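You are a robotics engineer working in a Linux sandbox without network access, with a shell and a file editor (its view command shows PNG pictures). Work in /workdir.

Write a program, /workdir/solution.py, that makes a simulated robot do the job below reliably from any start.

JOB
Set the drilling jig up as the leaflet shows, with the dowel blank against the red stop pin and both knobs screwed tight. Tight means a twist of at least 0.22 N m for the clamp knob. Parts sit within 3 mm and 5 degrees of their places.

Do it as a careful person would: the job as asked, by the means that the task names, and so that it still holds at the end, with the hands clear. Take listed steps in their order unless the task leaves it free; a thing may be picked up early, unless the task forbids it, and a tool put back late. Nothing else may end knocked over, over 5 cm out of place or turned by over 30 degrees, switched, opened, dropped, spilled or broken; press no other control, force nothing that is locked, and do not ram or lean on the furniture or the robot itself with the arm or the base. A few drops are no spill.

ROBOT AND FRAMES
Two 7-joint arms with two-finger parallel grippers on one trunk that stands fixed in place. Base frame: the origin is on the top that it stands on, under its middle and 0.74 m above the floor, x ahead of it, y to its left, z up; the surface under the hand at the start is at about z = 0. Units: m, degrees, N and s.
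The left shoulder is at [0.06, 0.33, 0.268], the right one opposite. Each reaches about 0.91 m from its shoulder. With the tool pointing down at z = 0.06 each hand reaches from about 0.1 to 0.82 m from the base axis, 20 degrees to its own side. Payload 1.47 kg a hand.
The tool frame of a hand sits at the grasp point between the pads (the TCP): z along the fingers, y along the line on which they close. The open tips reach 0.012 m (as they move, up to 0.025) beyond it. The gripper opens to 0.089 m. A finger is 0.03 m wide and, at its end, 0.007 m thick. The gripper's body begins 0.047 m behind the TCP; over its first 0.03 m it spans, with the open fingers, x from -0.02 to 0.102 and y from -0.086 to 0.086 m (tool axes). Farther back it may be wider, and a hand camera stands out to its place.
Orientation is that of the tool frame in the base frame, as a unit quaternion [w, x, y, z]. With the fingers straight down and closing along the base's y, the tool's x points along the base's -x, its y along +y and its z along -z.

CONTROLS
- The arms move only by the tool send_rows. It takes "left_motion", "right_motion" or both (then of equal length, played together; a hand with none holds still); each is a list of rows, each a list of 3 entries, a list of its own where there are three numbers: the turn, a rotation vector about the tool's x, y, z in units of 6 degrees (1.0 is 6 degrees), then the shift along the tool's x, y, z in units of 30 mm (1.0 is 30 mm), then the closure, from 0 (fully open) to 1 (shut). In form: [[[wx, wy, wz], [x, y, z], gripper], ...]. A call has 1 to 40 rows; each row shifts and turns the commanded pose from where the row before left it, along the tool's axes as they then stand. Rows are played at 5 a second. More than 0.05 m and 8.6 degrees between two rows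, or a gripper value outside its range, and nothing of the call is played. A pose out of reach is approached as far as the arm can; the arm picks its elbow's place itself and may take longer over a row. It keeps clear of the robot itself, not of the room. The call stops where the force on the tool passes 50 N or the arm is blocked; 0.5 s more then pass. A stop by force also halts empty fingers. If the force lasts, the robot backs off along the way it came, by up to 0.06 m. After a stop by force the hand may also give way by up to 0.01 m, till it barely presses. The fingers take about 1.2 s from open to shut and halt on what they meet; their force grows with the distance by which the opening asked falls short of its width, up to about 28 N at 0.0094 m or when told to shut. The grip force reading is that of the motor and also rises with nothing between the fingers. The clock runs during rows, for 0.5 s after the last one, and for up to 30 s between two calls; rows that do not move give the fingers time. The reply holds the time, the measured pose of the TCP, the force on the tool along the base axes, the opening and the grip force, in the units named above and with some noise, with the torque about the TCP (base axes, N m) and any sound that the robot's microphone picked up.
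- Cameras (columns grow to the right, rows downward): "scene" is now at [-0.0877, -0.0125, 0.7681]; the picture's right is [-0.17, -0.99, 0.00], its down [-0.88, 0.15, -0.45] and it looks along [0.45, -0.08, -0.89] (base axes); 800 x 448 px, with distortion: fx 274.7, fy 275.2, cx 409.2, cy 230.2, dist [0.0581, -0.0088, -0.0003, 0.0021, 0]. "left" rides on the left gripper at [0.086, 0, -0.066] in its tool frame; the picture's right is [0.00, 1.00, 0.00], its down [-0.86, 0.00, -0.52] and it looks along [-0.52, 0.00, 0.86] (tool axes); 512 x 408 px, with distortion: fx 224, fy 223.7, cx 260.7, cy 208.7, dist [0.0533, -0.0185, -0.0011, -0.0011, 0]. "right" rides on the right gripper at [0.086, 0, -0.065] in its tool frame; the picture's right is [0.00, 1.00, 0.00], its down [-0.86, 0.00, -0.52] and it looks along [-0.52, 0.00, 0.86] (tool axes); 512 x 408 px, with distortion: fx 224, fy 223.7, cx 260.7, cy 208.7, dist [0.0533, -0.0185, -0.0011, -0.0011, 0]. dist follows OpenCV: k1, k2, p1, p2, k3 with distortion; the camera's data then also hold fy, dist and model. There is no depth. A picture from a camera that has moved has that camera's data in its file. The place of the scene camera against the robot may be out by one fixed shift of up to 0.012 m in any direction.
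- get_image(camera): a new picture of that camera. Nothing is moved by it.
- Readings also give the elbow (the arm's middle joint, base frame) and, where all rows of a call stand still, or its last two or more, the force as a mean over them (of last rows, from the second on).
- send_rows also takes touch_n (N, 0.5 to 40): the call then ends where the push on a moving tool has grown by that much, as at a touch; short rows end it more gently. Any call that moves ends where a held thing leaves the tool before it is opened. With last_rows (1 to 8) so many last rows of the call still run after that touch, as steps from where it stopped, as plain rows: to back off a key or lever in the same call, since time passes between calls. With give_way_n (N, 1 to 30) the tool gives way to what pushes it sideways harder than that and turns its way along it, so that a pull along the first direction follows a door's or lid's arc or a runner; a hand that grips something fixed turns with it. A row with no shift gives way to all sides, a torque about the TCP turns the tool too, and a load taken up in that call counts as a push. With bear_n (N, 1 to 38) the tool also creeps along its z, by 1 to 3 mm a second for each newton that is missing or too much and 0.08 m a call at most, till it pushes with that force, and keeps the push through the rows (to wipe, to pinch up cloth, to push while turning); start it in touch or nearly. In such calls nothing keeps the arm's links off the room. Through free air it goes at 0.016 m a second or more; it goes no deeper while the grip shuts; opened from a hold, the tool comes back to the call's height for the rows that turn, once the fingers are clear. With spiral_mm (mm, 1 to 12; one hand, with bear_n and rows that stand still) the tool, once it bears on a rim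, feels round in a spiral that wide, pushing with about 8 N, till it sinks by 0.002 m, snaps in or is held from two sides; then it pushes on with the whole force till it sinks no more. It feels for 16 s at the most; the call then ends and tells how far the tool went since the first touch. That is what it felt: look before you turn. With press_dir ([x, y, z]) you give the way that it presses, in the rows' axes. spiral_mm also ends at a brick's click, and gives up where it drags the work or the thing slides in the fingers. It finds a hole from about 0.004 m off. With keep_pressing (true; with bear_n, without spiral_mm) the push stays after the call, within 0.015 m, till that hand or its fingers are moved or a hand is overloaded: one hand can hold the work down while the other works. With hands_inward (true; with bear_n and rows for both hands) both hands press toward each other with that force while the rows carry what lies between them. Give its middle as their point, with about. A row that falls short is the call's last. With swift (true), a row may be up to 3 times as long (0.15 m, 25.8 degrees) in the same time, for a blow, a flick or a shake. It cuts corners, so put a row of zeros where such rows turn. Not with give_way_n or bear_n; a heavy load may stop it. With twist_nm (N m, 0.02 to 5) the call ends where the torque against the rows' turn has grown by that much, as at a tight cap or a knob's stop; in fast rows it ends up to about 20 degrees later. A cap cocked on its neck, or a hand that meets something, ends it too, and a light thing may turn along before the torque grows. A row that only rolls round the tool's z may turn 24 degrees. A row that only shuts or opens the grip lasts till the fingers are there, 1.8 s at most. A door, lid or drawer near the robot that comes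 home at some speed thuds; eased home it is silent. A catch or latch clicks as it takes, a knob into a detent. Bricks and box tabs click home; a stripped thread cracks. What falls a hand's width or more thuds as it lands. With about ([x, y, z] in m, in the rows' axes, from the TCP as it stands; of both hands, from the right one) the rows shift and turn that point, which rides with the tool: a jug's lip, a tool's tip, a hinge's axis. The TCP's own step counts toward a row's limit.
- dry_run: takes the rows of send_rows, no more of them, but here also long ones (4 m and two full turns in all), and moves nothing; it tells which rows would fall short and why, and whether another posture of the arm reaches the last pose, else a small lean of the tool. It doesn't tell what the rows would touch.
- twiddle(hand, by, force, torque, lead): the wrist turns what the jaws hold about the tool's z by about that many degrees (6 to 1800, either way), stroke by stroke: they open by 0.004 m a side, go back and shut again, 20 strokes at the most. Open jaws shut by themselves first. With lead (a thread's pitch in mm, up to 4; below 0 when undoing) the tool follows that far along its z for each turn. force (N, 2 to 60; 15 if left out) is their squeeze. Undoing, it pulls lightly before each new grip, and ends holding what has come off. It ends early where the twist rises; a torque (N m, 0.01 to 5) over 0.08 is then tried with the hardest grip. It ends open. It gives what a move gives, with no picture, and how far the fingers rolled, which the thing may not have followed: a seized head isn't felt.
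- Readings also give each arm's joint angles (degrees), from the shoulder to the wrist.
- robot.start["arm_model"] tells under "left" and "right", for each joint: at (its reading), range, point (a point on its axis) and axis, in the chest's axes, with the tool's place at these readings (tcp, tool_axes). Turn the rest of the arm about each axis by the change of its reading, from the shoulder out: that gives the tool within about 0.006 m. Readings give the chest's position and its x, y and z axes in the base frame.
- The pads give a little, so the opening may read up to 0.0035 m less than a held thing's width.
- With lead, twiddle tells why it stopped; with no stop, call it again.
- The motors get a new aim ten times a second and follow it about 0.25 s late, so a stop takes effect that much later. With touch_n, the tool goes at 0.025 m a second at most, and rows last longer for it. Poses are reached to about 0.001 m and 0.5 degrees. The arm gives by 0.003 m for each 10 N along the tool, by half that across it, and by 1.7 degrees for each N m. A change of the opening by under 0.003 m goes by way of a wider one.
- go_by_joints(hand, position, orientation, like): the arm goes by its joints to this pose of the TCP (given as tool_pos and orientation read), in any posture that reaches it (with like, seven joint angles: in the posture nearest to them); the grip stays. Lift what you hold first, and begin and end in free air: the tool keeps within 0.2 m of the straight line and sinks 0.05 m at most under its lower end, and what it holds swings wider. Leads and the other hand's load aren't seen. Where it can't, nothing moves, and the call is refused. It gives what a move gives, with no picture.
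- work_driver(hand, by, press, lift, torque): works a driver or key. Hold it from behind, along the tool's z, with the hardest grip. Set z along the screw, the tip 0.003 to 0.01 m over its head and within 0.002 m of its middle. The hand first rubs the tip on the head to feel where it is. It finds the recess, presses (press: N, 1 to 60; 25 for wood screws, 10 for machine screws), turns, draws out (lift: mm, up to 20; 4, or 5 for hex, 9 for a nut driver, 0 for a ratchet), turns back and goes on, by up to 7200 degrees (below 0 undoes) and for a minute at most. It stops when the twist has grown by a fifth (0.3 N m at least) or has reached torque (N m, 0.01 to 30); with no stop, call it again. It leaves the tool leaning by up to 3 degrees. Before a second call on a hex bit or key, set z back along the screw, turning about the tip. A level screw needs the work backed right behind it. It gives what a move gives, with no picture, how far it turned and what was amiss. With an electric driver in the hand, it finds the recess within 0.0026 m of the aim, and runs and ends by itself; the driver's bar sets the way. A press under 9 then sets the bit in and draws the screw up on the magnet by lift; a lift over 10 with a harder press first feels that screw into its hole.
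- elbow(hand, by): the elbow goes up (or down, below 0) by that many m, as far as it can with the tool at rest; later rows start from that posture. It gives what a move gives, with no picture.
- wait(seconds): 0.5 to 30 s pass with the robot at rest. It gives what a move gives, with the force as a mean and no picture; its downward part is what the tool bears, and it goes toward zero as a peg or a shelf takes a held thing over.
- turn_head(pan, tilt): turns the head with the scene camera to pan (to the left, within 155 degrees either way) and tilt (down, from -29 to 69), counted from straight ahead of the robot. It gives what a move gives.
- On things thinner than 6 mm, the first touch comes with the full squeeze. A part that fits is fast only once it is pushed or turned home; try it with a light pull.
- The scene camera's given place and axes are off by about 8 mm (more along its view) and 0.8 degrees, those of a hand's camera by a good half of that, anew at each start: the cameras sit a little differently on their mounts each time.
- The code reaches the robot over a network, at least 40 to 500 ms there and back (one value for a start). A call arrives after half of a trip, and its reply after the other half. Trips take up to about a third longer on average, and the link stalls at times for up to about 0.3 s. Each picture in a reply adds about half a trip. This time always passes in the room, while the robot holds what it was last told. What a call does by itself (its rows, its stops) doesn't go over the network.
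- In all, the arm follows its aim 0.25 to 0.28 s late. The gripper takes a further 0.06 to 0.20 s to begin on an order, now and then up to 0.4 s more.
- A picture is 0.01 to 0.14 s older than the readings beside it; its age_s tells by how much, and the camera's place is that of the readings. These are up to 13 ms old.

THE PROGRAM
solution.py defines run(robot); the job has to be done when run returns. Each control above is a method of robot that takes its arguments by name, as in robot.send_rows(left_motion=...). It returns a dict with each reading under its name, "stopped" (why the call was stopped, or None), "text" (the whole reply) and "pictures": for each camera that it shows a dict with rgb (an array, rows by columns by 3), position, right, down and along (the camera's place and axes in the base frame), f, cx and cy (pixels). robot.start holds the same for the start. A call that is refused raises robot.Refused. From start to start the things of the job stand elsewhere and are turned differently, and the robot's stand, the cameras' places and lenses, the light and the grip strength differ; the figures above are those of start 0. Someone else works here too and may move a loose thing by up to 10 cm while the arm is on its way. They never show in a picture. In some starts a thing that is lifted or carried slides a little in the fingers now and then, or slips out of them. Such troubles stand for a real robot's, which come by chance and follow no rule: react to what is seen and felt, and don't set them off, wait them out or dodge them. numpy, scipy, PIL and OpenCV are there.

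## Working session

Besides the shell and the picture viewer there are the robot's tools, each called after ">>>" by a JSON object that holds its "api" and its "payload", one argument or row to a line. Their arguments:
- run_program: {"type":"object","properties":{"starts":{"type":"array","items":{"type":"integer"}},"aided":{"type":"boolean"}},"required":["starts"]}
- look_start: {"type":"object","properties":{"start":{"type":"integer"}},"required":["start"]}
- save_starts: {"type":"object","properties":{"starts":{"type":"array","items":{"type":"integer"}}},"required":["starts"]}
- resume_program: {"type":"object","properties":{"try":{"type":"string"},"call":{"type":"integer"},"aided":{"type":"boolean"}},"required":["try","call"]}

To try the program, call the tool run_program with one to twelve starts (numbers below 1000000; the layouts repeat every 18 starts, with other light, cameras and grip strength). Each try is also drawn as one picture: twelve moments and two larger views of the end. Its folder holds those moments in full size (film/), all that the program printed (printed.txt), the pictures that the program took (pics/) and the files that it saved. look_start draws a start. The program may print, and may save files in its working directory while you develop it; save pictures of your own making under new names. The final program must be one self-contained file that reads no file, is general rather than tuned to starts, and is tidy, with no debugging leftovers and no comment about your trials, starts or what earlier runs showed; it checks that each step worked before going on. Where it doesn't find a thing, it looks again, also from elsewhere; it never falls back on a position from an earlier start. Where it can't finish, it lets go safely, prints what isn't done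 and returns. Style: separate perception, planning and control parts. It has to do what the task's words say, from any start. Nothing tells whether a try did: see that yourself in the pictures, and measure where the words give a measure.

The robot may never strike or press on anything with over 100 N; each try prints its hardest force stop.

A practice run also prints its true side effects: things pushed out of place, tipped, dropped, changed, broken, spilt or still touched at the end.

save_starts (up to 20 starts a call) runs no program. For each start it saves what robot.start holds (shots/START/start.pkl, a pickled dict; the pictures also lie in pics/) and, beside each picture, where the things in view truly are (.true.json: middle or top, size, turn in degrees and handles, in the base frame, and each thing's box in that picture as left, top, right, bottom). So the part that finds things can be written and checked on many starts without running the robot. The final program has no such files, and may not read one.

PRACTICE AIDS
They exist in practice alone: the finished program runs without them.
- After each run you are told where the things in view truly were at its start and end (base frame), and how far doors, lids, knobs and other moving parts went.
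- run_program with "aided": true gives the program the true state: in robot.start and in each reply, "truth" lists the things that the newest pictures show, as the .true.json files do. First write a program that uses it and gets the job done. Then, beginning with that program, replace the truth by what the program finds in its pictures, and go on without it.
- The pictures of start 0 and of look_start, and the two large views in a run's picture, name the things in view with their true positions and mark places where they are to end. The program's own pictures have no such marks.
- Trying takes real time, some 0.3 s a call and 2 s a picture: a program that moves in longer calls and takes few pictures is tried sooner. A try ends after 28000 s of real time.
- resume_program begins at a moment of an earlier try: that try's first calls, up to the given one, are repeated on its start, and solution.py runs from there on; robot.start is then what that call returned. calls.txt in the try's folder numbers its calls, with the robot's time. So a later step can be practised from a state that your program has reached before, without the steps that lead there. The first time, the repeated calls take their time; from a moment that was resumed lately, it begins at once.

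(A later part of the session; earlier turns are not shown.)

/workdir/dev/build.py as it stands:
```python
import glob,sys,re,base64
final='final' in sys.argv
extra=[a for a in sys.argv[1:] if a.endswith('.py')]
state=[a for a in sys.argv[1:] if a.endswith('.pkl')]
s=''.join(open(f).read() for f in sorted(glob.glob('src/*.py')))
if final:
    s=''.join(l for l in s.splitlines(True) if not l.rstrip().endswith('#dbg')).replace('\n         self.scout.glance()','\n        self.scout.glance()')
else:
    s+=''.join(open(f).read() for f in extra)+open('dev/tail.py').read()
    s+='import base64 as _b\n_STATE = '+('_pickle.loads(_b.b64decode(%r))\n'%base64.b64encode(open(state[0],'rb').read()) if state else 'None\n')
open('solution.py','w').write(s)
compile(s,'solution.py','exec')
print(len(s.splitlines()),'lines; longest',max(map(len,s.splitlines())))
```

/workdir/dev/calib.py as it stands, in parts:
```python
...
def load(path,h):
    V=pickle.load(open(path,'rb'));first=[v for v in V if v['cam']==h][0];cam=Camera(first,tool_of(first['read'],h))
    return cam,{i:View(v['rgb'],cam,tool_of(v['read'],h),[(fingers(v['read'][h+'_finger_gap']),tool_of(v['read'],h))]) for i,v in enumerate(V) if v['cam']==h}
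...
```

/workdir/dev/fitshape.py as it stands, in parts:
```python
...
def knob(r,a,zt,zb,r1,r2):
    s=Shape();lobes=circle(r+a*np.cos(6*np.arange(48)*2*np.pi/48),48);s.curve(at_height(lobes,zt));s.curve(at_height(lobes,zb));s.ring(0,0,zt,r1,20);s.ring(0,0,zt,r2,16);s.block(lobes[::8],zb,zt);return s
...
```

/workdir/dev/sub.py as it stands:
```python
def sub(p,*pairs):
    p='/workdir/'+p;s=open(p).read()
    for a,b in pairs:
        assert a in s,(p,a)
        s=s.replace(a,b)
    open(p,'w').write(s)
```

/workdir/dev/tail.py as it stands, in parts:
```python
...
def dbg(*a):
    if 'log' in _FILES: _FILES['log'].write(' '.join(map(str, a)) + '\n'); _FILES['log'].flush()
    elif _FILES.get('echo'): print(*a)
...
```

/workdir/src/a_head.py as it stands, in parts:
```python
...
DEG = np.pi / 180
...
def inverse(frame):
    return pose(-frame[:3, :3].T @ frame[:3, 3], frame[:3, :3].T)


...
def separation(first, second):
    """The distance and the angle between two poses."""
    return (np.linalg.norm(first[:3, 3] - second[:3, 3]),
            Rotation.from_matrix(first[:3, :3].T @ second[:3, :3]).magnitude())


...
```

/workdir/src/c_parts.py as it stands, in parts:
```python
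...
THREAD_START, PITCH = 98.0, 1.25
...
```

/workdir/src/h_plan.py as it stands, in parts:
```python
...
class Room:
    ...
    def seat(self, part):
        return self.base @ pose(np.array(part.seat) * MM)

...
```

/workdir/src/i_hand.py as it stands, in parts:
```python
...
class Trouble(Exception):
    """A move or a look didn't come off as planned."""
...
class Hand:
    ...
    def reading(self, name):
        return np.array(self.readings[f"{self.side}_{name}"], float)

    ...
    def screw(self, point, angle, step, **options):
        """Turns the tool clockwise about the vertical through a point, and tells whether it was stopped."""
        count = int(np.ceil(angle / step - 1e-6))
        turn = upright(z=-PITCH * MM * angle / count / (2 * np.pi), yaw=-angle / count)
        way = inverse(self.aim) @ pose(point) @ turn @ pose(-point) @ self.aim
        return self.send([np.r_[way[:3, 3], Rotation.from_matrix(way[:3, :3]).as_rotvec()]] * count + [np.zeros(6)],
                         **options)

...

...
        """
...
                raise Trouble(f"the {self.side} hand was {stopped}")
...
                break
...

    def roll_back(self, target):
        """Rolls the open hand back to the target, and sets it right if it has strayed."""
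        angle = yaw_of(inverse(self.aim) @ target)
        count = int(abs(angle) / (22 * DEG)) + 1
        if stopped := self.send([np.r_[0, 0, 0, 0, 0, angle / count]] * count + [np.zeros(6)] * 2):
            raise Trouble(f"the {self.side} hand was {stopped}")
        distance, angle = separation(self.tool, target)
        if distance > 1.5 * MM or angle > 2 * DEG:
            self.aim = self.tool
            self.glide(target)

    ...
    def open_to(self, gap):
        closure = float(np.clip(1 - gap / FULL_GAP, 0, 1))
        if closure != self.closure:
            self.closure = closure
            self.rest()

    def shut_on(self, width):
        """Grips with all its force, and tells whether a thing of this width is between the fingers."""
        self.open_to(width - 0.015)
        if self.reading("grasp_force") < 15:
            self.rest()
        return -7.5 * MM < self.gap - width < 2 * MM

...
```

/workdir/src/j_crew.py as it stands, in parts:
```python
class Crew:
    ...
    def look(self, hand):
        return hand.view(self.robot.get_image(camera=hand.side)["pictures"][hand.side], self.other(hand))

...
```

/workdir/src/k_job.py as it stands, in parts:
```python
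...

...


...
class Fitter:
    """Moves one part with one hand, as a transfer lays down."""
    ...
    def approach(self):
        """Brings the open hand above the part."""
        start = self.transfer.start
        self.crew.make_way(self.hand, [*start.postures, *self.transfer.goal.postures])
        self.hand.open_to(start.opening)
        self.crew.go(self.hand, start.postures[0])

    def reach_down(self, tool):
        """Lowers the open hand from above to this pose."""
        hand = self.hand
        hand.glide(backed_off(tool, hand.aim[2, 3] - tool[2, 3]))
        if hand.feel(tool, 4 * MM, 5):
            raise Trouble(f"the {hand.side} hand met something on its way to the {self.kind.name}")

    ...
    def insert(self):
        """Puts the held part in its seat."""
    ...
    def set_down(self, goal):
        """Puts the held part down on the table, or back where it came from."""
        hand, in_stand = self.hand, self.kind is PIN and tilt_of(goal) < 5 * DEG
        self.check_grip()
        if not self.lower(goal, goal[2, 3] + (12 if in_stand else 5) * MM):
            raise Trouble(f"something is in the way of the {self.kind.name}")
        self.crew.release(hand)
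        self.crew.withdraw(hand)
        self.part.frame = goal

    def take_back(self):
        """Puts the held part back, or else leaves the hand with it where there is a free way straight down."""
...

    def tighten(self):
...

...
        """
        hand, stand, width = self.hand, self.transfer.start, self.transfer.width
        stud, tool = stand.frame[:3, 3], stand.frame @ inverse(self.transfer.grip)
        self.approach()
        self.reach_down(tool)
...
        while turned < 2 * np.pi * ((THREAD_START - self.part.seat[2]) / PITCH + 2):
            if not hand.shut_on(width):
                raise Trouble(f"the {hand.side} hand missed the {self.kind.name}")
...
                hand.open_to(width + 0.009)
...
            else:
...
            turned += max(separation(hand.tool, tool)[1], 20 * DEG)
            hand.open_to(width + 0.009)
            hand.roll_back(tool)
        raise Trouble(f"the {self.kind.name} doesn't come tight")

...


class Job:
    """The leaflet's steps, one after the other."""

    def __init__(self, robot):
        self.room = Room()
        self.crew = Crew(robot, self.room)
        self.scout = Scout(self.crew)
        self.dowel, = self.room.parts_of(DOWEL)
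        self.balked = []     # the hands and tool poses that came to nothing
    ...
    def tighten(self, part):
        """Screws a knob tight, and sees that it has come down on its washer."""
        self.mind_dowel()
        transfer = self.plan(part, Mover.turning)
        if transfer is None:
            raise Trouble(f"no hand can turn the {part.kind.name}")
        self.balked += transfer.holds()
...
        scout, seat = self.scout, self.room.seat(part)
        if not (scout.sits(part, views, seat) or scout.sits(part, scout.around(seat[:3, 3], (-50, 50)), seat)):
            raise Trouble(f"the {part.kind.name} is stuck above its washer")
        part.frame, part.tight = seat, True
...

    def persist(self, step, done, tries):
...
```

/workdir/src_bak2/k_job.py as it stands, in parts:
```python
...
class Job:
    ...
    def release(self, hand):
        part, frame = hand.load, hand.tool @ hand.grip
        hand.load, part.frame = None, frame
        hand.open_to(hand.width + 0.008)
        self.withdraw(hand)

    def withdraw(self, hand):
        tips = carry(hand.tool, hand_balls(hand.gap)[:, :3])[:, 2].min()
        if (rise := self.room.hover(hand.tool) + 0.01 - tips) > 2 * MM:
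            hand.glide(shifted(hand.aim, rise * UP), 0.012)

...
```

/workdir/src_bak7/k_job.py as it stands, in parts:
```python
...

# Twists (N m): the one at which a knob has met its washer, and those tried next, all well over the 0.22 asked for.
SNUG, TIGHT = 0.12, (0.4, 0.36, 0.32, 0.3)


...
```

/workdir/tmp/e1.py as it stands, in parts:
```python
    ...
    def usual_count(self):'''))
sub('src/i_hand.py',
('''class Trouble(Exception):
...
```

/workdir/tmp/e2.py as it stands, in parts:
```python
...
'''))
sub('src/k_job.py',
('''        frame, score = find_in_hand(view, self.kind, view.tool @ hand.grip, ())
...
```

>>> {"api": "resume_program", "payload": {
  "try": "021_start414",
  "call": 358,
  "aided": true
}}

```text
start 414: the program ran to its end; ended at 1009 s after 166 calls; force stops 0; side effects: none; picture: runs/024_start414/film.png
truly, at the start (base frame, m): grooved backer middle [0.433, 0.155, 0.015], turned -115.0 degrees; tail cradle middle [0.166, -0.227, 0.015], turned -18.0 degrees; stop pin middle [0.374, -0.29, 0.033], turned -76.0 degrees; dowel blank middle [0.46, -0.082, 0.028], turned -86.0 degrees; guide bridge middle [0.202, 0.164, 0.011], turned 138.0 degrees; drill bushing middle [0.274, -0.253, 0.016], turned -91.0 degrees; thick washer middle [0.373, -0.42, 0.004], turned 119.0 degrees; drill bushing middle [0.287, -0.358, 0.016], turned -66.0 degrees; thick washer middle [0.11, -0.22, 0.004], turned 28.0 degrees; clamp knob middle [0.459, -0.424, 0.009], turned 98.0 degrees; clamp knob middle [0.47, -0.332, 0.009], turned -157.0 degrees; drilling jig leaflet middle [0.606, -0.083, 0.133], turned -90.0 degrees; single dowel rest middle [0.46, -0.082, 0.009], turned -86.0 degrees; pin stand middle [0.374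, -0.29, 0.008], turned -76.0 degrees; thumb nut middle [0.44, 0.322, 0.009], turned -90.0 degrees
truly, at the end (base frame, m): grooved backer middle [0.335, -0.034, 0.025], turned -90.0 degrees; tail cradle middle [0.335, -0.188, 0.025], turned -90.0 degrees; stop pin middle [0.335, 0.043, 0.039], turned -19.0 degrees; dowel blank middle [0.335, -0.09, 0.044], turned -90.0 degrees; guide bridge middle [0.334, -0.034, 0.072], turned 89.0 degrees; drill bushing middle [0.334, -0.053, 0.078], turned -75.0 degrees; thick washer middle [0.283, -0.033, 0.087], turned -165.0 degrees; drill bushing middle [0.335, -0.015, 0.078], turned -7.0 degrees; thick washer middle [0.387, -0.033, 0.087], turned -17.0 degrees; clamp knob middle [0.282, -0.034, 0.1], turned -144.0 degrees; pin stand middle [0.374, -0.29, 0.008], turned -76.0 degrees; drilling jig leaflet middle [0.606, -0.083, 0.133], turned -90.0 degrees; thumb nut middle [0.3, 0.322, 0.009], turned -90.0 degrees; thumb nut middle [0.44, 0.322, 0.009], turned -90.0 degrees; small gear middle [0.37, 0.346, 0.02], turned -70.0 degrees; crank gear middle [0.276, 0.403, 0.032], turned 170.0 degrees
run None -106
run stopped in row 2 (right hand): the torque grew by the amount asked; the commanded pose is now the measured one -108
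step 3 12/10/8 g33.1 k-111 | 13/9/2 g33.1 k-114 | 20/10/4 g33.1 k-116 | 19/19/16 g33.1 k-119 | 20/13/24 g33.1 k-122 | 28/29/0 g32.6 k-124 | 30/24/17 g32.6 k-126 | 41/37/30 g32.6 k-128 | 43/39/20 g32.6 k-131 | 56/32/10 g32.6 k-133 | 59/24/22 g33.4 k-135 | 66/52/38 g33.4 k-137 | 40/30/26 g33.6 k-137 | 45/20/13 g33.6 k-137 | 42/26/23 g33.6 k-138 | 18/11/12 g34.3 k-138 | 25/18/11 g34.3 k-138 | 20/7/25 g33.6 k-138 | 13/14/-1 g33.6 k-138 | 6/2/-4 g33.3 k-138
step 4 51 g32.9 k | 46 g33.2 k | 42 g33.5 k-139 | 38 g33.5 k | 14 g34.2 k | 26 g33.3 k-139 | 21 g33.3 k | 26 g33.2 k | 41 g32.7 k-139 | 46 g33.3 k | 35 g33.8 k | 19 g33.9 k-140 | 31 g33.9 k | 15 g33.8 k | 4 g33.2 k-140
step 6 34 g32.7 k | 44 g33.7 k | 35 g34.0 k-141 | 27 g34.0 k | 13 g33.9 k | 37 g32.9 k-141 | 49 g33.1 k | 12 g33.7 k | 27 g33.7 k-141 | 20 g33.8 k
continuous 1.6 None 0.14 -142 0
continuous 4 None 0.23 -143 0
continuous 8 None 0.18 -143 0
continuous 8 None 0.16 -143 0
twiddle 0.3 the twist at the wrist rose to the torque asked for 1.0 -143 []
twiddle 0.4 the twist at the wrist rose to the torque asked for 1.0 -143 []
twiddle 0.6 None 30.0 -144 []
```

```bash
cd /workdir && cat > tmp/e3.py <<'E'
import sys;sys.path.insert(0,'dev')
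from sub import sub
sub('src/i_hand.py',
('''    def roll_back(self, target):
''','''    def wring(self, point, angle, enough):
        """Turns on in small steps until the twist is enough, and gives the greatest twist that was borne.

        Single readings scatter, so the twist is taken as the mean over three steps.
        """
        readings, twist, step = [0.0, 0.0], 0.0, 3 * DEG
        for _ in range(round(angle / step)):
            if stopped := self.screw(point, step, step):
                raise Trouble(f"the {self.side} hand was {stopped}")
            readings.append(self.reading("ft_torque")[2])
            twist = max(twist, np.mean(readings[-3:]))
            if twist >= enough:
                break
        dbg('   wring', np.array(readings[2:]))  #dbg
        return twist

    def roll_back(self, target):
'''))
s=open('src/k_job.py').read()
a=s.index('    def tighten(self):\n');b=s.index('class Job:')
s=s[:a]+'''    def tighten(self):
        """Runs the knob down its stud stroke by stroke, and turns it on slowly until it bears a firm twist.

        Gives that twist, and pictures of the knob.
        """
        hand, stand, width = self.hand, self.transfer.start, self.transfer.width
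        stud, tool = stand.frame[:3, 3], stand.frame @ inverse(self.transfer.grip)
        self.approach()
        self.reach_down(tool)
        turned, snug, wanted = 0.0, False, FIRM
        while turned < 2 * np.pi * ((THREAD_START - self.part.seat[2]) / PITCH + 2):
            if not hand.shut_on(width):
                raise Trouble(f"the {hand.side} hand missed the {self.kind.name}")
            if not snug:
                snug = bool(hand.screw(stud, stand.stroke, 8 * DEG, twist_nm=SNUG))
            elif (twist := hand.wring(stud, min(stand.stroke, 60 * DEG), wanted)) >= wanted:
                dbg(' tight after', round(turned / 2 / np.pi, 2), 'turns', round(twist, 2))  #dbg
                hand.open_to(width + 0.009)
                return twist, self.back_off()
            elif twist > TIGHT:  # the pads slip round the knob before it bears as much as was wanted
                wanted = max(wanted - 0.04, TIGHT + 0.06)
            else:
                snug = twist > SNUG
            turned += max(separation(hand.tool, tool)[1], 20 * DEG)
            hand.open_to(width + 0.009)
            hand.roll_back(tool)
        raise Trouble(f"the {self.kind.name} doesn't come tight")

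    def back_off(self):
        """Lifts the open hand off the part, and gives pictures of the part from before and after."""
        near = self.crew.look(self.hand)
        self.crew.withdraw(self.hand)
        return [near, self.crew.look(self.hand)]


'''+s[b:]
open('src/k_job.py','w').write(s)
sub('src/k_job.py',
('''        crew.release(hand)
        near = crew.look(hand)
        crew.withdraw(hand)
        return [near, crew.look(hand)]
''','''        crew.release(hand)
        return self.back_off()
'''),
('''# Twists (N m): the one at which a knob has met its washer, and those tried next, all well over the 0.22 asked for.
SNUG, TIGHT = 0.12, (0.4, 0.36, 0.32, 0.3)
''','''# Twists (N m): at which a knob has met its washer, from which it counts as tight, and to which it is screwed.
SNUG, TIGHT, FIRM = 0.12, 0.22, 0.38
'''),
('''        views = Fitter(self.crew, part, transfer).tighten()
''','''        twist, views = Fitter(self.crew, part, transfer).tighten()
'''),
('''        part.frame, part.tight = seat, True
''','''        part.frame, part.tight = seat, True
        print(f"A {part.kind.name} is tight, at a twist of {twist:.2f} N m.")
'''))
E
python3 tmp/e3.py && python3 dev/build.py final && python3 dev/lint.py && python3 - <<'E'
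import pickle,glob
for d in sorted(glob.glob('/workdir/runs/021_*')+glob.glob('/workdir/runs/016_*')):
    try: f=open(d+'/calls.pkl','rb')
    except OSError: continue
    m=[]
    while len(m)<12:
        try: n,k,r=pickle.load(f)
        except EOFError: break
        if isinstance(r,dict) and 'right_grasp_force' in r:
            g=max(r['right_grasp_force'],r['left_grasp_force'])
            if g>12: m.append(g)
    print(d[-3:],sorted(m)[len(m)//2] if m else None,end='; ')
E
```

```text
2390 lines; longest 120
lint done '\n\n\ndef run(robot):\n    Job(robot).run()\n'
217 28.1; 219 28.0; 220 23.9; 222 27.9; 224 25.0; 225 28.0; 226 28.1; 227 27.8; 229 27.8; 230 27.6; 232 27.8; 233 22.0; 414 27.9; 418 24.7; 419 27.9; 420 22.0; 421 28.0; 422 22.0; 424 28.0; 426 26.9; 427 28.0; 428 27.9; 
```

```bash
cd /workdir && grep -E "^==" runs/021_start420/log.txt | tail -5 | tr '\n' ';'; N=$(grep -E "^==" runs/021_start420/log.txt | tail -3 | head -1 | awk '{print $2}'); echo $N; python3 dev/build.py runs/021_start420/state_$N.pkl
```

```text
== 257 clamp knob;== 284 clamp knob;== 365 clamp knob;== 387 clamp knob;== 411 clamp knob;365
2491 lines; longest 11673
```

```bash
cd /workdir && python3 dev/build.py runs/021_start420/state_284.pkl
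```

```text
2491 lines; longest 11673
```

>>> {"api": "resume_program", "payload": {
  "try": "021_start420",
  "call": 284
}}

```text
start 420: the program ran to its end; ended at 1039 s after 237 calls; force stops 0; side effects: none; picture: runs/025_start420/film.png
truly, at the start (base frame, m): grooved backer middle [0.447, 0.202, 0.015], turned -108.0 degrees; tail cradle middle [0.464, -0.418, 0.015], turned 78.0 degrees; stop pin middle [0.368, -0.316, 0.033], turned -116.0 degrees; dowel blank middle [0.471, -0.01, 0.028], turned -94.0 degrees; guide bridge middle [0.243, 0.235, 0.011], turned 44.0 degrees; drill bushing middle [0.229, 0.054, 0.016], turned 19.0 degrees; thick washer middle [0.469, -0.21, 0.004], turned -134.0 degrees; drill bushing middle [0.263, -0.231, 0.016], turned -158.0 degrees; thick washer middle [0.261, -0.293, 0.004], turned -2.0 degrees; clamp knob middle [0.361, -0.216, 0.009], turned 98.0 degrees; clamp knob middle [0.587, -0.299, 0.009], turned 155.0 degrees; drilling jig leaflet middle [0.617, -0.032, 0.133], turned -90.0 degrees; single dowel rest middle [0.471, -0.01, 0.009], turned -94.0 degrees; pin stand middle [0.368, -0.316, 0.008], turned -116.0 degrees
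truly, at the end (base frame, m): grooved backer middle [0.335, 0.017, 0.025], turned -90.0 degrees; tail cradle middle [0.335, -0.137, 0.025], turned 90.0 degrees; stop pin middle [0.335, 0.093, 0.039], turned -59.0 degrees; dowel blank middle [0.335, -0.04, 0.045], turned -90.0 degrees; guide bridge middle [0.335, 0.017, 0.072], turned 90.0 degrees; drill bushing middle [0.335, -0.002, 0.078], turned -27.0 degrees; thick washer middle [0.282, 0.016, 0.087], turned -89.0 degrees; drill bushing middle [0.335, 0.036, 0.078], turned -127.0 degrees; thick washer middle [0.388, 0.017, 0.087], turned 28.0 degrees; clamp knob middle [0.282, 0.016, 0.1], turned 78.0 degrees; clamp knob middle [0.388, 0.016, 0.1], turned -89.0 degrees; thumb nut middle [0.3, 0.371, 0.009], turned -90.0 degrees; small gear middle [0.37, 0.395, 0.02], turned -70.0 degrees; crank gear middle [0.276, 0.453, 0.032], turned 170.0 degrees; thumb nut middle [0.44, 0.371, 0.009], turned -90.0 degrees; small gear middle [0.37, 0.468, 0.02], turned -90.0 degrees
A clamp knob is tight, at a twist of 0.42 N m.
A clamp knob is tight, at a twist of 0.42 N m.
The jig is set up, and both knobs are tight.
```

```bash
cd /workdir && d=$(ls -d runs/025_*); grep -E "wring|tight after|!!|placed|real s" $d/log.txt | cut -c1-200
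```

```text
   wring [0.09 0.18 0.2  0.11 0.3  0.25 0.21 0.19 0.13 0.17 0.35 0.36 0.38 0.34 0.55]
 tight after 5.67 turns 0.42
 placed clamp knob [-0.5 -0.1 0.0 | -11.8 -0.3 -0.1] 0.69
 placed clamp knob [-0.2 -0.3 0.2 | 31.2 0.1 0.1] 0.76
   wring [0.17 0.07 0.13 0.14 0.16 0.29 0.34 0.29 0.44 0.41 0.41]
 tight after 5.73 turns 0.42
 placed clamp knob [0.1 -0.2 0.2 | 1.3 -0.2 -0.0] 0.72
real s 597 cpu 12
```

```bash
cd /workdir && cp -r src src_bak8 && python3 dev/build.py final && python3 dev/lint.py && cp solution.py tmp/final_2.py && sed -n '/^# The job/,$p' solution.py | sed -n '/^class Job/,$p'; grep -n "#" solution.py | grep -v "# ====" | cut -c1-150 | wc -l
```

```text
2390 lines; longest 120
lint done '\n\n\ndef run(robot):\n    Job(robot).run()\n'
class Job:
    """The leaflet's steps, one after the other."""

    def __init__(self, robot):
        self.room = Room()
        self.crew = Crew(robot, self.room)
        self.scout = Scout(self.crew)
        self.dowel, = self.room.parts_of(DOWEL)
        self.balked = []     # the hands and tool poses that came to nothing
        self.jolted = False  # whether something may have fallen on the dowel

    def plan(self, part, task):
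        """The transfer that a mover finds for this task, or None."""
        arms = {side: hand.arm for side, hand in self.crew.hands.items()}
        joints = {side: hand.joints for side, hand in self.crew.hands.items()}
        movers = (Mover(self.room, part, arms, joints, self.balked, thorough) for thorough in (False, True))
        return next(filter(None, map(task, movers)), None)

    def advance(self, part):
        """Brings the part one transfer nearer to its seat."""
        if part.frame is None:
            self.jolted |= part.trail is not None and self.room.over_jig(part.trail, 0.04) and self.dowel.seated
            return self.scout.seek(part)
        self.mind_dowel()
        transfer = self.plan(part, Mover.best)
        if transfer is None:
            part.lose(part.frame[:3, 3])
            raise Trouble(f"no hand can take the {part.kind.name} to its place")
        fitter, balks = Fitter(self.crew, part, transfer), len(self.balked)
        self.balked += transfer.holds()
        fitter.pick()
        self.scout.confirm(part, fitter.deliver())
        if part.frame is None:
            raise Trouble(f"the {part.kind.name} doesn't show in its seat")
        del self.balked[balks:]

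    def mind_dowel(self):
        """Pushes a jolted dowel back against the pin, as soon as a hand can get at it and unless it is clamped."""
        if self.jolted and not any(part.tight for part in self.room.parts):
            if transfer := self.plan(self.dowel, Mover.pushing):
                self.balked += transfer.holds()
                Fitter(self.crew, self.dowel, transfer).push_home()
                self.jolted = False

    def tighten(self, part):
        """Screws a knob tight, and sees that it has come down on its washer."""
        self.mind_dowel()
        transfer = self.plan(part, Mover.turning)
        if transfer is None:
            raise Trouble(f"no hand can turn the {part.kind.name}")
        self.balked += transfer.holds()
        twist, views = Fitter(self.crew, part, transfer).tighten()
        scout, seat = self.scout, self.room.seat(part)
        if not (scout.sits(part, views, seat) or scout.sits(part, scout.around(seat[:3, 3], (-50, 50)), seat)):
            raise Trouble(f"the {part.kind.name} is stuck above its washer")
        part.frame, part.tight = seat, True
        print(f"A {part.kind.name} is tight, at a twist of {twist:.2f} N m.")

    def persist(self, step, done, tries):
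        """Does a step until it is done, with the hands freed after each trouble."""
        for _ in range(tries):
            if done():
                return
            try:
                step()
            except Trouble as trouble:
                print(f"{trouble}; trying again")
                self.crew.free_hands()
        if not done():
            raise Defeat("too many tries came to nothing")

    def assemble(self):
        """Finds everything, and then seats the parts in the leaflet's order."""
        self.scout.glance()
        self.persist(self.scout.survey, lambda: self.room.loose(None), 3)
        for part in self.room.parts:
            self.persist(lambda: self.advance(part), lambda: part.seated, 18)
            self.persist(lambda: self.tighten(part), lambda: part.done, 3)
            self.balked.clear()

    def run(self):
        """Does the job; whatever stops it, the hands let go and withdraw, and what is left to do is told."""
        try:
            self.assemble()
        except Exception as reason:
            print(f"Giving up: {reason}.")
        self.crew.park()
        undone = [part.kind.name + (" (not tight)" if part.seated else "") for part in self.room.parts if not part.done]
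        print("Not done: " + ", ".join(undone) + "." if undone else "The jig is set up, and both knobs are tight.")


def run(robot):
    Job(robot).run()
47
```

>>> {"api": "run_program", "payload": {
  "starts": [505,506,507,513,515,516,517,519,520,521]
}}

```text
start 505: the program ran to its end; ended at 1212 s after 492 calls; force stops 0; side effects: none; picture: runs/026_start505/film.png
truly, at the start (base frame, m): grooved backer middle [0.356, 0.239, 0.015], turned -116.0 degrees; tail cradle middle [0.538, -0.382, 0.015], turned 149.0 degrees; stop pin middle [0.359, -0.236, 0.033], turned -117.0 degrees; dowel blank middle [0.47, -0.027, 0.028], turned -90.0 degrees; guide bridge middle [0.181, -0.078, 0.011], turned -100.0 degrees; drill bushing middle [0.066, -0.172, 0.016], turned 29.0 degrees; thick washer middle [0.234, -0.226, 0.004], turned -154.0 degrees; drill bushing middle [0.26, -0.325, 0.016], turned -84.0 degrees; thick washer middle [0.432, -0.188, 0.004], turned -88.0 degrees; clamp knob middle [0.445, -0.335, 0.009], turned 17.0 degrees; clamp knob middle [0.444, -0.249, 0.009], turned -161.0 degrees; drilling jig leaflet middle [0.611, -0.016, 0.133], turned -91.0 degrees; single dowel rest middle [0.47, -0.027, 0.009], turned -90.0 degrees; pin stand middle [0.359, -0.236, 0.008], turned -117.0 degrees
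truly, at the end (base frame, m): grooved backer middle [0.335, 0.017, 0.025], turned -90.0 degrees; tail cradle middle [0.335, -0.137, 0.025], turned 90.0 degrees; stop pin middle [0.335, 0.093, 0.039], turned -73.0 degrees; dowel blank middle [0.335, -0.04, 0.044], turned -90.0 degrees; guide bridge middle [0.335, 0.017, 0.072], turned -90.0 degrees; drill bushing middle [0.335, -0.002, 0.078], turned 14.0 degrees; thick washer middle [0.388, 0.016, 0.087], turned -124.0 degrees; drill bushing middle [0.335, 0.036, 0.078], turned -53.0 degrees; thick washer middle [0.282, 0.016, 0.087], turned -88.0 degrees; clamp knob middle [0.388, 0.016, 0.1], turned 36.0 degrees; clamp knob middle [0.282, 0.016, 0.1], turned 156.0 degrees; thumb nut middle [0.3, 0.371, 0.009], turned -90.0 degrees; small gear middle [0.37, 0.395, 0.02], turned -70.0 degrees; crank gear middle [0.276, 0.453, 0.032], turned 170.0 degrees; thumb nut middle [0.44, 0.371, 0.009], turned -90.0 degrees; small gear middle [0.37, 0.468, 0.02], turned -90.0 degrees
A clamp knob is tight, at a twist of 0.39 N m.
A clamp knob is tight, at a twist of 0.40 N m.
The jig is set up, and both knobs are tight.

start 506: the program ran to its end; ended at 1110 s after 514 calls; force stops 0; side effects: none; picture: runs/026_start506/film.png
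truly, at the start (base frame, m): grooved backer middle [0.443, 0.138, 0.015], turned -79.0 degrees; tail cradle middle [0.209, -0.143, 0.015], turned -62.0 degrees; stop pin middle [0.456, -0.231, 0.033], turned -100.0 degrees; dowel blank middle [0.46, -0.064, 0.028], turned -98.0 degrees; guide bridge middle [0.503, 0.246, 0.011], turned 94.0 degrees; drill bushing middle [0.255, -0.452, 0.016], turned -5.0 degrees; thick washer middle [0.132, -0.181, 0.004], turned -47.0 degrees; drill bushing middle [0.548, -0.344, 0.016], turned 90.0 degrees; thick washer middle [0.348, -0.319, 0.004], turned -60.0 degrees; clamp knob middle [0.425, -0.355, 0.009], turned -69.0 degrees; clamp knob middle [0.331, -0.394, 0.009], turned 165.0 degrees; drilling jig leaflet middle [0.614, -0.058, 0.133], turned -90.0 degrees; single dowel rest middle [0.46, -0.064, 0.009], turned -98.0 degrees; pin stand middle [0.456, -0.231, 0.008], turned -100.0 degrees; thumb nut middle [0.44, 0.322, 0.009], turned -90.0 degrees; thumb nut middle [0.3, 0.322, 0.009], turned -90.0 degrees
truly, at the end (base frame, m): grooved backer middle [0.335, -0.033, 0.025], turned -90.0 degrees; tail cradle middle [0.335, -0.188, 0.025], turned -90.0 degrees; stop pin middle [0.335, 0.043, 0.039], turned -47.0 degrees; dowel blank middle [0.335, -0.09, 0.044], turned -90.0 degrees; guide bridge middle [0.336, -0.034, 0.072], turned -90.0 degrees; drill bushing middle [0.336, -0.015, 0.078], turned 69.0 degrees; thick washer middle [0.387, -0.034, 0.087], turned -17.0 degrees; drill bushing middle [0.336, -0.054, 0.078], turned 135.0 degrees; thick washer middle [0.283, -0.033, 0.087], turned -16.0 degrees; clamp knob middle [0.388, -0.033, 0.1], turned -42.0 degrees; clamp knob middle [0.282, -0.034, 0.1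], turned -160.0 degrees; thumb nut middle [0.3, 0.322, 0.009], turned -90.0 degrees; small gear middle [0.37, 0.346, 0.02], turned -70.0 degrees
the guide bridge slipped out of the left hand; trying again
A clamp knob is tight, at a twist of 0.40 N m.
A clamp knob is tight, at a twist of 0.44 N m.
The jig is set up, and both knobs are tight.

start 507: the program ran to its end; ended at 1054 s after 504 calls; force stops 0; side effects: none; picture: runs/026_start507/film.png
truly, at the start (base frame, m): grooved backer middle [0.39, 0.154, 0.015], turned -80.0 degrees; tail cradle middle [0.209, -0.14, 0.015], turned -104.0 degrees; stop pin middle [0.459, -0.39, 0.033], turned -91.0 degrees; dowel blank middle [0.45, -0.148, 0.028], turned -90.0 degrees; guide bridge middle [0.211, 0.161, 0.011], turned 103.0 degrees; drill bushing middle [0.329, -0.36, 0.016], turned 48.0 degrees; thick washer middle [0.488, -0.472, 0.004], turned 105.0 degrees; drill bushing middle [0.138, -0.15, 0.016], turned -173.0 degrees; thick washer middle [0.209, -0.265, 0.004], turned 115.0 degrees; clamp knob middle [0.303, -0.494, 0.009], turned 162.0 degrees; clamp knob middle [0.583, -0.486, 0.009], turned 106.0 degrees; drilling jig leaflet middle [0.61, -0.135, 0.133], turned -91.0 degrees; pin stand middle [0.459, -0.39, 0.008], turned -91.0 degrees; single dowel rest middle [0.45, -0.148, 0.009], turned -90.0 degrees
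truly, at the end (base frame, m): grooved backer middle [0.335, -0.084, 0.025], turned -90.0 degrees; tail cradle middle [0.335, -0.237, 0.025], turned -90.0 degrees; stop pin middle [0.335, -0.007, 0.039], turned -33.0 degrees; dowel blank middle [0.335, -0.14, 0.044], turned -90.0 degrees; guide bridge middle [0.335, -0.083, 0.072], turned 90.0 degrees; drill bushing middle [0.334, -0.065, 0.078], turned 93.0 degrees; drill bushing middle [0.335, -0.103, 0.078], turned -159.0 degrees; thick washer middle [0.282, -0.084, 0.087], turned 129.0 degrees; clamp knob middle [0.282, -0.084, 0.1], turned -143.0 degrees; clamp knob middle [0.388, -0.084, 0.1], turned 138.0 degrees; thumb nut middle [0.3, 0.271, 0.009], turned -90.0 degrees; small gear middle [0.37, 0.295, 0.02], turned -70.0 degrees; crank gear middle [0.276, 0.353, 0.032], turned 170.0 degrees
A clamp knob is tight, at a twist of 0.38 N m.
A clamp knob is tight, at a twist of 0.37 N m.
The jig is set up, and both knobs are tight.

start 513: the program ran to its end; ended at 988 s after 495 calls; force stops 0; side effects: none; picture: runs/026_start513/film.png
truly, at the start (base frame, m): grooved backer middle [0.44, 0.242, 0.015], turned -159.0 degrees; tail cradle middle [0.195, -0.189, 0.015], turned 134.0 degrees; stop pin middle [0.466, -0.268, 0.033], turned -70.0 degrees; dowel blank middle [0.465, 0.013, 0.028], turned -94.0 degrees; guide bridge middle [0.127, 0.132, 0.011], turned -135.0 degrees; drill bushing middle [0.18, -0.052, 0.016], turned -137.0 degrees; thick washer middle [0.163, -0.27, 0.004], turned 74.0 degrees; drill bushing middle [0.201, 0.011, 0.016], turned -3.0 degrees; thick washer middle [0.233, -0.073, 0.004], turned 1.0 degrees; clamp knob middle [0.261, -0.22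, 0.009], turned 106.0 degrees; clamp knob middle [0.34, -0.422, 0.009], turned 126.0 degrees; single dowel rest middle [0.465, 0.013, 0.009], turned -94.0 degrees; drilling jig leaflet middle [0.617, -0.032, 0.133], turned -90.0 degrees; pin stand middle [0.466, -0.268, 0.008], turned -70.0 degrees
truly, at the end (base frame, m): grooved backer middle [0.335, 0.017, 0.025], turned 90.0 degrees; tail cradle middle [0.335, -0.137, 0.025], turned 90.0 degrees; stop pin middle [0.335, 0.093, 0.039], turned -18.0 degrees; dowel blank middle [0.335, -0.04, 0.045], turned 90.0 degrees; guide bridge middle [0.335, 0.016, 0.072], turned -90.0 degrees; drill bushing middle [0.335, -0.003, 0.078], turned -122.0 degrees; thick washer middle [0.388, 0.016, 0.087], turned 28.0 degrees; drill bushing middle [0.336, 0.035, 0.078], turned -18.0 degrees; thick washer middle [0.283, 0.016, 0.087], turned 15.0 degrees; clamp knob middle [0.282, 0.016, 0.1], turned 80.0 degrees; clamp knob middle [0.388, 0.017, 0.1], turned 156.0 degrees; thumb nut middle [0.3, 0.372, 0.009], turned -90.0 degrees; small gear middle [0.37, 0.396, 0.02], turned -70.0 degrees; crank gear middle [0.276, 0.453, 0.032], turned 170.0 degrees; thumb nut middle [0.44, 0.372, 0.009], turned -90.0 degrees; small gear middle [0.37, 0.468, 0.02], turned -90.0 degrees
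A clamp knob is tight, at a twist of 0.40 N m.
A clamp knob is tight, at a twist of 0.45 N m.
The jig is set up, and both knobs are tight.

start 515: the program ran to its end; ended at 1204 s after 493 calls; force stops 0; side effects: none; picture: runs/026_start515/film.png
truly, at the start (base frame, m): grooved backer middle [0.436, 0.205, 0.015], turned 59.0 degrees; tail cradle middle [0.2, -0.013, 0.015], turned -166.0 degrees; stop pin middle [0.359, -0.265, 0.033], turned -103.0 degrees; dowel blank middle [0.467, -0.01, 0.028], turned -89.0 degrees; guide bridge middle [0.284, 0.21, 0.011], turned 59.0 degrees; drill bushing middle [0.289, -0.226, 0.016], turned -127.0 degrees; thick washer middle [0.184, -0.105, 0.004], turned -139.0 degrees; drill bushing middle [0.21, -0.196, 0.016], turned 133.0 degrees; thick washer middle [0.488, -0.217, 0.004], turned -80.0 degrees; clamp knob middle [0.315, -0.359, 0.009], turned 148.0 degrees; clamp knob middle [0.549, -0.339, 0.009], turned 71.0 degrees; pin stand middle [0.359, -0.265, 0.008], turned -103.0 degrees; single dowel rest middle [0.467, -0.01, 0.009], turned -89.0 degrees; drilling jig leaflet middle [0.617, -0.032, 0.133], turned -90.0 degrees; thumb nut middle [0.44, 0.371, 0.009], turned -90.0 degrees
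truly, at the end (base frame, m): grooved backer middle [0.335, 0.016, 0.025], turned 90.0 degrees; tail cradle middle [0.335, -0.138, 0.025], turned -90.0 degrees; stop pin middle [0.335, 0.093, 0.039], turned -86.0 degrees; dowel blank middle [0.335, -0.04, 0.044], turned 90.0 degrees; guide bridge middle [0.335, 0.017, 0.072], turned 90.0 degrees; drill bushing middle [0.335, -0.003, 0.078], turned -66.0 degrees; thick washer middle [0.283, 0.017, 0.087], turned -124.0 degrees; drill bushing middle [0.335, 0.036, 0.078], turned 163.0 degrees; thick washer middle [0.388, 0.016, 0.087], turned -49.0 degrees; clamp knob middle [0.282, 0.016, 0.1], turned 171.0 degrees; clamp knob middle [0.388, 0.016, 0.1], turned 99.0 degrees; thumb nut middle [0.3, 0.371, 0.009], turned -90.0 degrees; small gear middle [0.37, 0.395, 0.02], turned -70.0 degrees; crank gear middle [0.276, 0.453, 0.032], turned 170.0 degrees; thumb nut middle [0.44, 0.371, 0.009], turned -90.0 degrees; small gear middle [0.37, 0.468, 0.02], turned -90.0 degrees
the drill bushing slipped out of the left hand; trying again
A clamp knob is tight, at a twist of 0.38 N m.
A clamp knob is tight, at a twist of 0.41 N m.
The jig is set up, and both knobs are tight.

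start 516: the program ran to its end; ended at 1055 s after 500 calls; force stops 0; side effects: none; picture: runs/026_start516/film.png
truly, at the start (base frame, m): grooved backer middle [0.346, 0.218, 0.015], turned -4.0 degrees; tail cradle middle [0.141, -0.23, 0.015], turned -151.0 degrees; stop pin middle [0.406, -0.231, 0.033], turned -71.0 degrees; dowel blank middle [0.421, -0.049, 0.028], turned -88.0 degrees; guide bridge middle [0.186, 0.214, 0.011], turned -4.0 degrees; drill bushing middle [0.334, -0.333, 0.016], turned 55.0 degrees; thick washer middle [0.196, -0.103, 0.004], turned 92.0 degrees; drill bushing middle [0.224, -0.354, 0.016], turned -166.0 degrees; thick washer middle [0.148, 0.028, 0.004], turned 59.0 degrees; clamp knob middle [0.304, -0.235, 0.009], turned 167.0 degrees; clamp knob middle [0.369, -0.399, 0.009], turned 91.0 degrees; pin stand middle [0.406, -0.231, 0.008], turned -71.0 degrees; drilling jig leaflet middle [0.567, -0.032, 0.133], turned -90.0 degrees; single dowel rest middle [0.421, -0.049, 0.009], turned -88.0 degrees
truly, at the end (base frame, m): grooved backer middle [0.285, 0.017, 0.025], turned -90.0 degrees; tail cradle middle [0.285, -0.138, 0.025], turned 90.0 degrees; stop pin middle [0.285, 0.093, 0.039], turned -53.0 degrees; dowel blank middle [0.285, -0.04, 0.044], turned -90.0 degrees; guide bridge middle [0.285, 0.016, 0.072], turned 90.0 degrees; drill bushing middle [0.285, 0.035, 0.078], turned 116.0 degrees; thick washer middle [0.338, 0.016, 0.087], turned 123.0 degrees; drill bushing middle [0.285, -0.003, 0.078], turned -151.0 degrees; thick washer middle [0.232, 0.016, 0.087], turned 89.0 degrees; clamp knob middle [0.232, 0.016, 0.1], turned -133.0 degrees; clamp knob middle [0.338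, 0.016, 0.1], turned 140.0 degrees; small gear middle [0.32, 0.395, 0.02], turned -70.0 degrees; thumb nut middle [0.25, 0.371, 0.009], turned -90.0 degrees; thumb nut middle [0.39, 0.371, 0.009], turned -90.0 degrees; small gear middle [0.39, 0.442, 0.02], turned -50.0 degrees; small gear middle [0.32, 0.468, 0.02], turned -90.0 degrees
the right hand met something on its way to the guide bridge; trying again
A clamp knob is tight, at a twist of 0.41 N m.
A clamp knob is tight, at a twist of 0.41 N m.
The jig is set up, and both knobs are tight.

start 517: the program ran to its end; ended at 1607 s after 876 calls; force stops 0; side effects: none; picture: runs/026_start517/film.png
truly, at the start (base frame, m): grooved backer middle [0.436, -0.032, 0.015], turned -81.0 degrees; tail cradle middle [0.272, -0.69, 0.015], turned 170.0 degrees; stop pin middle [0.356, -0.565, 0.033], turned -104.0 degrees; dowel blank middle [0.356, -0.341, 0.028], turned -89.0 degrees; guide bridge middle [0.146, -0.052, 0.011], turned 102.0 degrees; drill bushing middle [0.108, -0.476, 0.016], turned 162.0 degrees; thick washer middle [0.046, -0.584, 0.004], turned -168.0 degrees; drill bushing middle [0.106, -0.229, 0.016], turned -18.0 degrees; thick washer middle [0.364, -0.657, 0.004], turned 82.0 degrees; clamp knob middle [0.214, -0.616, 0.009], turned -128.0 degrees; clamp knob middle [0.382, -0.723, 0.009], turned 151.0 degrees; thumb nut middle [0.34, 0.071, 0.009], turned -90.0 degrees; small gear middle [0.27, 0.095, 0.02], turned -70.0 degrees; small gear middle [0.34, 0.142, 0.02], turned -50.0 degrees; drilling jig leaflet middle [0.509, -0.338, 0.133], turned -89.0 degrees; thumb nut middle [0.2, 0.071, 0.009], turned -90.0 degrees
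truly, at the end (base frame, m): grooved backer middle [0.235, -0.283, 0.025], turned -90.0 degrees; tail cradle middle [0.235, -0.438, 0.025], turned 90.0 degrees; stop pin middle [0.235, -0.207, 0.039], turned 110.0 degrees; dowel blank middle [0.235, -0.34, 0.044], turned 90.0 degrees; guide bridge middle [0.235, -0.283, 0.072], turned 90.0 degrees; drill bushing middle [0.235, -0.302, 0.078], turned -93.0 degrees; thick washer middle [0.183, -0.284, 0.087], turned -168.0 degrees; drill bushing middle [0.236, -0.264, 0.078], turned -3.0 degrees; thick washer middle [0.288, -0.283, 0.087], turned 142.0 degrees; clamp knob middle [0.182, -0.284, 0.1], turned 65.0 degrees; clamp knob middle [0.288, -0.284, 0.1], turned 125.0 degrees
A clamp knob is tight, at a twist of 0.39 N m.
the right hand missed the clamp knob; trying again
A clamp knob is tight, at a twist of 0.40 N m.
The jig is set up, and both knobs are tight.

start 519: the program ran to its end; ended at 1187 s after 491 calls; force stops 0; side effects: none; picture: runs/026_start519/film.png
truly, at the start (base frame, m): grooved backer middle [0.521, 0.225, 0.015], turned -80.0 degrees; tail cradle middle [0.524, -0.416, 0.015], turned 157.0 degrees; stop pin middle [0.476, -0.281, 0.033], turned -82.0 degrees; dowel blank middle [0.464, -0.093, 0.028], turned -95.0 degrees; guide bridge middle [0.386, 0.196, 0.011], turned 173.0 degrees; drill bushing middle [0.189, 0.0, 0.016], turned -78.0 degrees; thick washer middle [0.182, -0.203, 0.004], turned -121.0 degrees; drill bushing middle [0.197, -0.147, 0.016], turned -142.0 degrees; thick washer middle [0.312, -0.294, 0.004], turned -88.0 degrees; clamp knob middle [0.238, -0.381, 0.009], turned -115.0 degrees; clamp knob middle [0.395, -0.289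, 0.009], turned -128.0 degrees; drilling jig leaflet middle [0.617, -0.082, 0.133], turned -90.0 degrees; single dowel rest middle [0.464, -0.093, 0.009], turned -95.0 degrees; pin stand middle [0.476, -0.281, 0.008], turned -82.0 degrees; thumb nut middle [0.44, 0.322, 0.009], turned -90.0 degrees
truly, at the end (base frame, m): grooved backer middle [0.335, -0.034, 0.025], turned -90.0 degrees; tail cradle middle [0.335, -0.188, 0.025], turned -90.0 degrees; stop pin middle [0.335, 0.043, 0.039], turned -35.0 degrees; dowel blank middle [0.335, -0.09, 0.044], turned -90.0 degrees; guide bridge middle [0.334, -0.033, 0.072], turned 90.0 degrees; drill bushing middle [0.335, -0.014, 0.078], turned -63.0 degrees; thick washer middle [0.282, -0.034, 0.087], turned -106.0 degrees; drill bushing middle [0.334, -0.052, 0.078], turned -112.0 degrees; thick washer middle [0.388, -0.034, 0.087], turned -73.0 degrees; clamp knob middle [0.388, -0.033, 0.1], turned 169.0 degrees; clamp knob middle [0.282, -0.034, 0.1], turned -135.0 degrees; thumb nut middle [0.3, 0.322, 0.009], turned -90.0 degrees; small gear middle [0.37, 0.346, 0.02], turned -70.0 degrees
A clamp knob is tight, at a twist of 0.44 N m.
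A clamp knob is tight, at a twist of 0.40 N m.
The jig is set up, and both knobs are tight.

start 520: the program ran to its end; ended at 1041 s after 493 calls; force stops 0; side effects: none; picture: runs/026_start520/film.png
truly, at the start (base frame, m): grooved backer middle [0.508, 0.271, 0.015], turned -150.0 degrees; tail cradle middle [0.141, -0.158, 0.015], turned -85.0 degrees; stop pin middle [0.445, -0.216, 0.033], turned -77.0 degrees; dowel blank middle [0.471, -0.023, 0.028], turned -91.0 degrees; guide bridge middle [0.141, 0.085, 0.011], turned 171.0 degrees; drill bushing middle [0.315, -0.279, 0.016], turned 97.0 degrees; thick washer middle [0.16, -0.245, 0.004], turned 2.0 degrees; drill bushing middle [0.221, -0.109, 0.016], turned -78.0 degrees; thick washer middle [0.241, -0.374, 0.004], turned -109.0 degrees; clamp knob middle [0.362, -0.23, 0.009], turned 1.0 degrees; clamp knob middle [0.432, -0.282, 0.009], turned -8.0 degrees; drilling jig leaflet middle [0.614, -0.023, 0.133], turned -91.0 degrees; single dowel rest middle [0.471, -0.023, 0.009], turned -91.0 degrees; pin stand middle [0.445, -0.216, 0.008], turned -77.0 degrees
truly, at the end (base frame, m): grooved backer middle [0.335, 0.016, 0.025], turned 90.0 degrees; tail cradle middle [0.336, -0.137, 0.025], turned -90.0 degrees; stop pin middle [0.335, 0.093, 0.039], turned -63.0 degrees; dowel blank middle [0.336, -0.04, 0.044], turned -90.0 degrees; guide bridge middle [0.335, 0.016, 0.072], turned 90.0 degrees; drill bushing middle [0.334, 0.035, 0.078], turned 112.0 degrees; thick washer middle [0.283, 0.016, 0.087], turned 32.0 degrees; drill bushing middle [0.335, -0.003, 0.078], turned -63.0 degrees; thick washer middle [0.388, 0.016, 0.087], turned -170.0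 degrees; clamp knob middle [0.282, 0.016, 0.1], turned -25.0 degrees; clamp knob middle [0.388, 0.017, 0.1], turned -18.0 degrees; thumb nut middle [0.3, 0.372, 0.009], turned -90.0 degrees; small gear middle [0.37, 0.396, 0.02], turned -70.0 degrees; crank gear middle [0.276, 0.453, 0.032], turned 170.0 degrees; thumb nut middle [0.44, 0.372, 0.009], turned -90.0 degrees; small gear middle [0.37, 0.468, 0.02], turned -90.0 degrees
A clamp knob is tight, at a twist of 0.41 N m.
A clamp knob is tight, at a twist of 0.48 N m.
The jig is set up, and both knobs are tight.

start 521: the program ran to its end; ended at 1050 s after 491 calls; force stops 0; side effects: none; picture: runs/026_start521/film.png
truly, at the start (base frame, m): grooved backer middle [0.546, 0.141, 0.015], turned -143.0 degrees; tail cradle middle [0.32, -0.402, 0.015], turned -150.0 degrees; stop pin middle [0.468, -0.341, 0.033], turned -104.0 degrees; dowel blank middle [0.478, -0.083, 0.028], turned -92.0 degrees; guide bridge middle [0.206, 0.125, 0.011], turned 85.0 degrees; drill bushing middle [0.232, -0.216, 0.016], turned 109.0 degrees; thick washer middle [0.376, -0.343, 0.004], turned 92.0 degrees; drill bushing middle [0.418, -0.517, 0.016], turned -56.0 degrees; thick washer middle [0.456, -0.246, 0.004], turned -11.0 degrees; clamp knob middle [0.287, -0.52, 0.009], turned 70.0 degrees; clamp knob middle [0.512, -0.458, 0.009], turned 100.0 degrees; single dowel rest middle [0.478, -0.083, 0.009], turned -92.0 degrees; drilling jig leaflet middle [0.617, -0.132, 0.133], turned -90.0 degrees; pin stand middle [0.468, -0.341, 0.008], turned -104.0 degrees; thumb nut middle [0.44, 0.271, 0.009], turned -90.0 degrees; thumb nut middle [0.3, 0.271, 0.009], turned -90.0 degrees
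truly, at the end (base frame, m): grooved backer middle [0.335, -0.083, 0.025], turned 90.0 degrees; tail cradle middle [0.335, -0.237, 0.025], turned -90.0 degrees; stop pin middle [0.335, -0.007, 0.039], turned -60.0 degrees; dowel blank middle [0.335, -0.14, 0.044], turned -90.0 degrees; guide bridge middle [0.336, -0.084, 0.072], turned -90.0 degrees; drill bushing middle [0.336, -0.103, 0.078], turned 64.0 degrees; drill bushing middle [0.336, -0.065, 0.078], turned 21.0 degrees; clamp knob middle [0.388, -0.084, 0.1], turned 76.0 degrees; clamp knob middle [0.282, -0.084, 0.1], turned 123.0 degrees; thumb nut middle [0.3, 0.271, 0.009], turned -90.0 degrees; small gear middle [0.37, 0.295, 0.02], turned -70.0 degrees; crank gear middle [0.276, 0.353, 0.032], turned 170.0 degrees
A clamp knob is tight, at a twist of 0.39 N m.
A clamp knob is tight, at a twist of 0.39 N m.
The jig is set up, and both knobs are tight.
```

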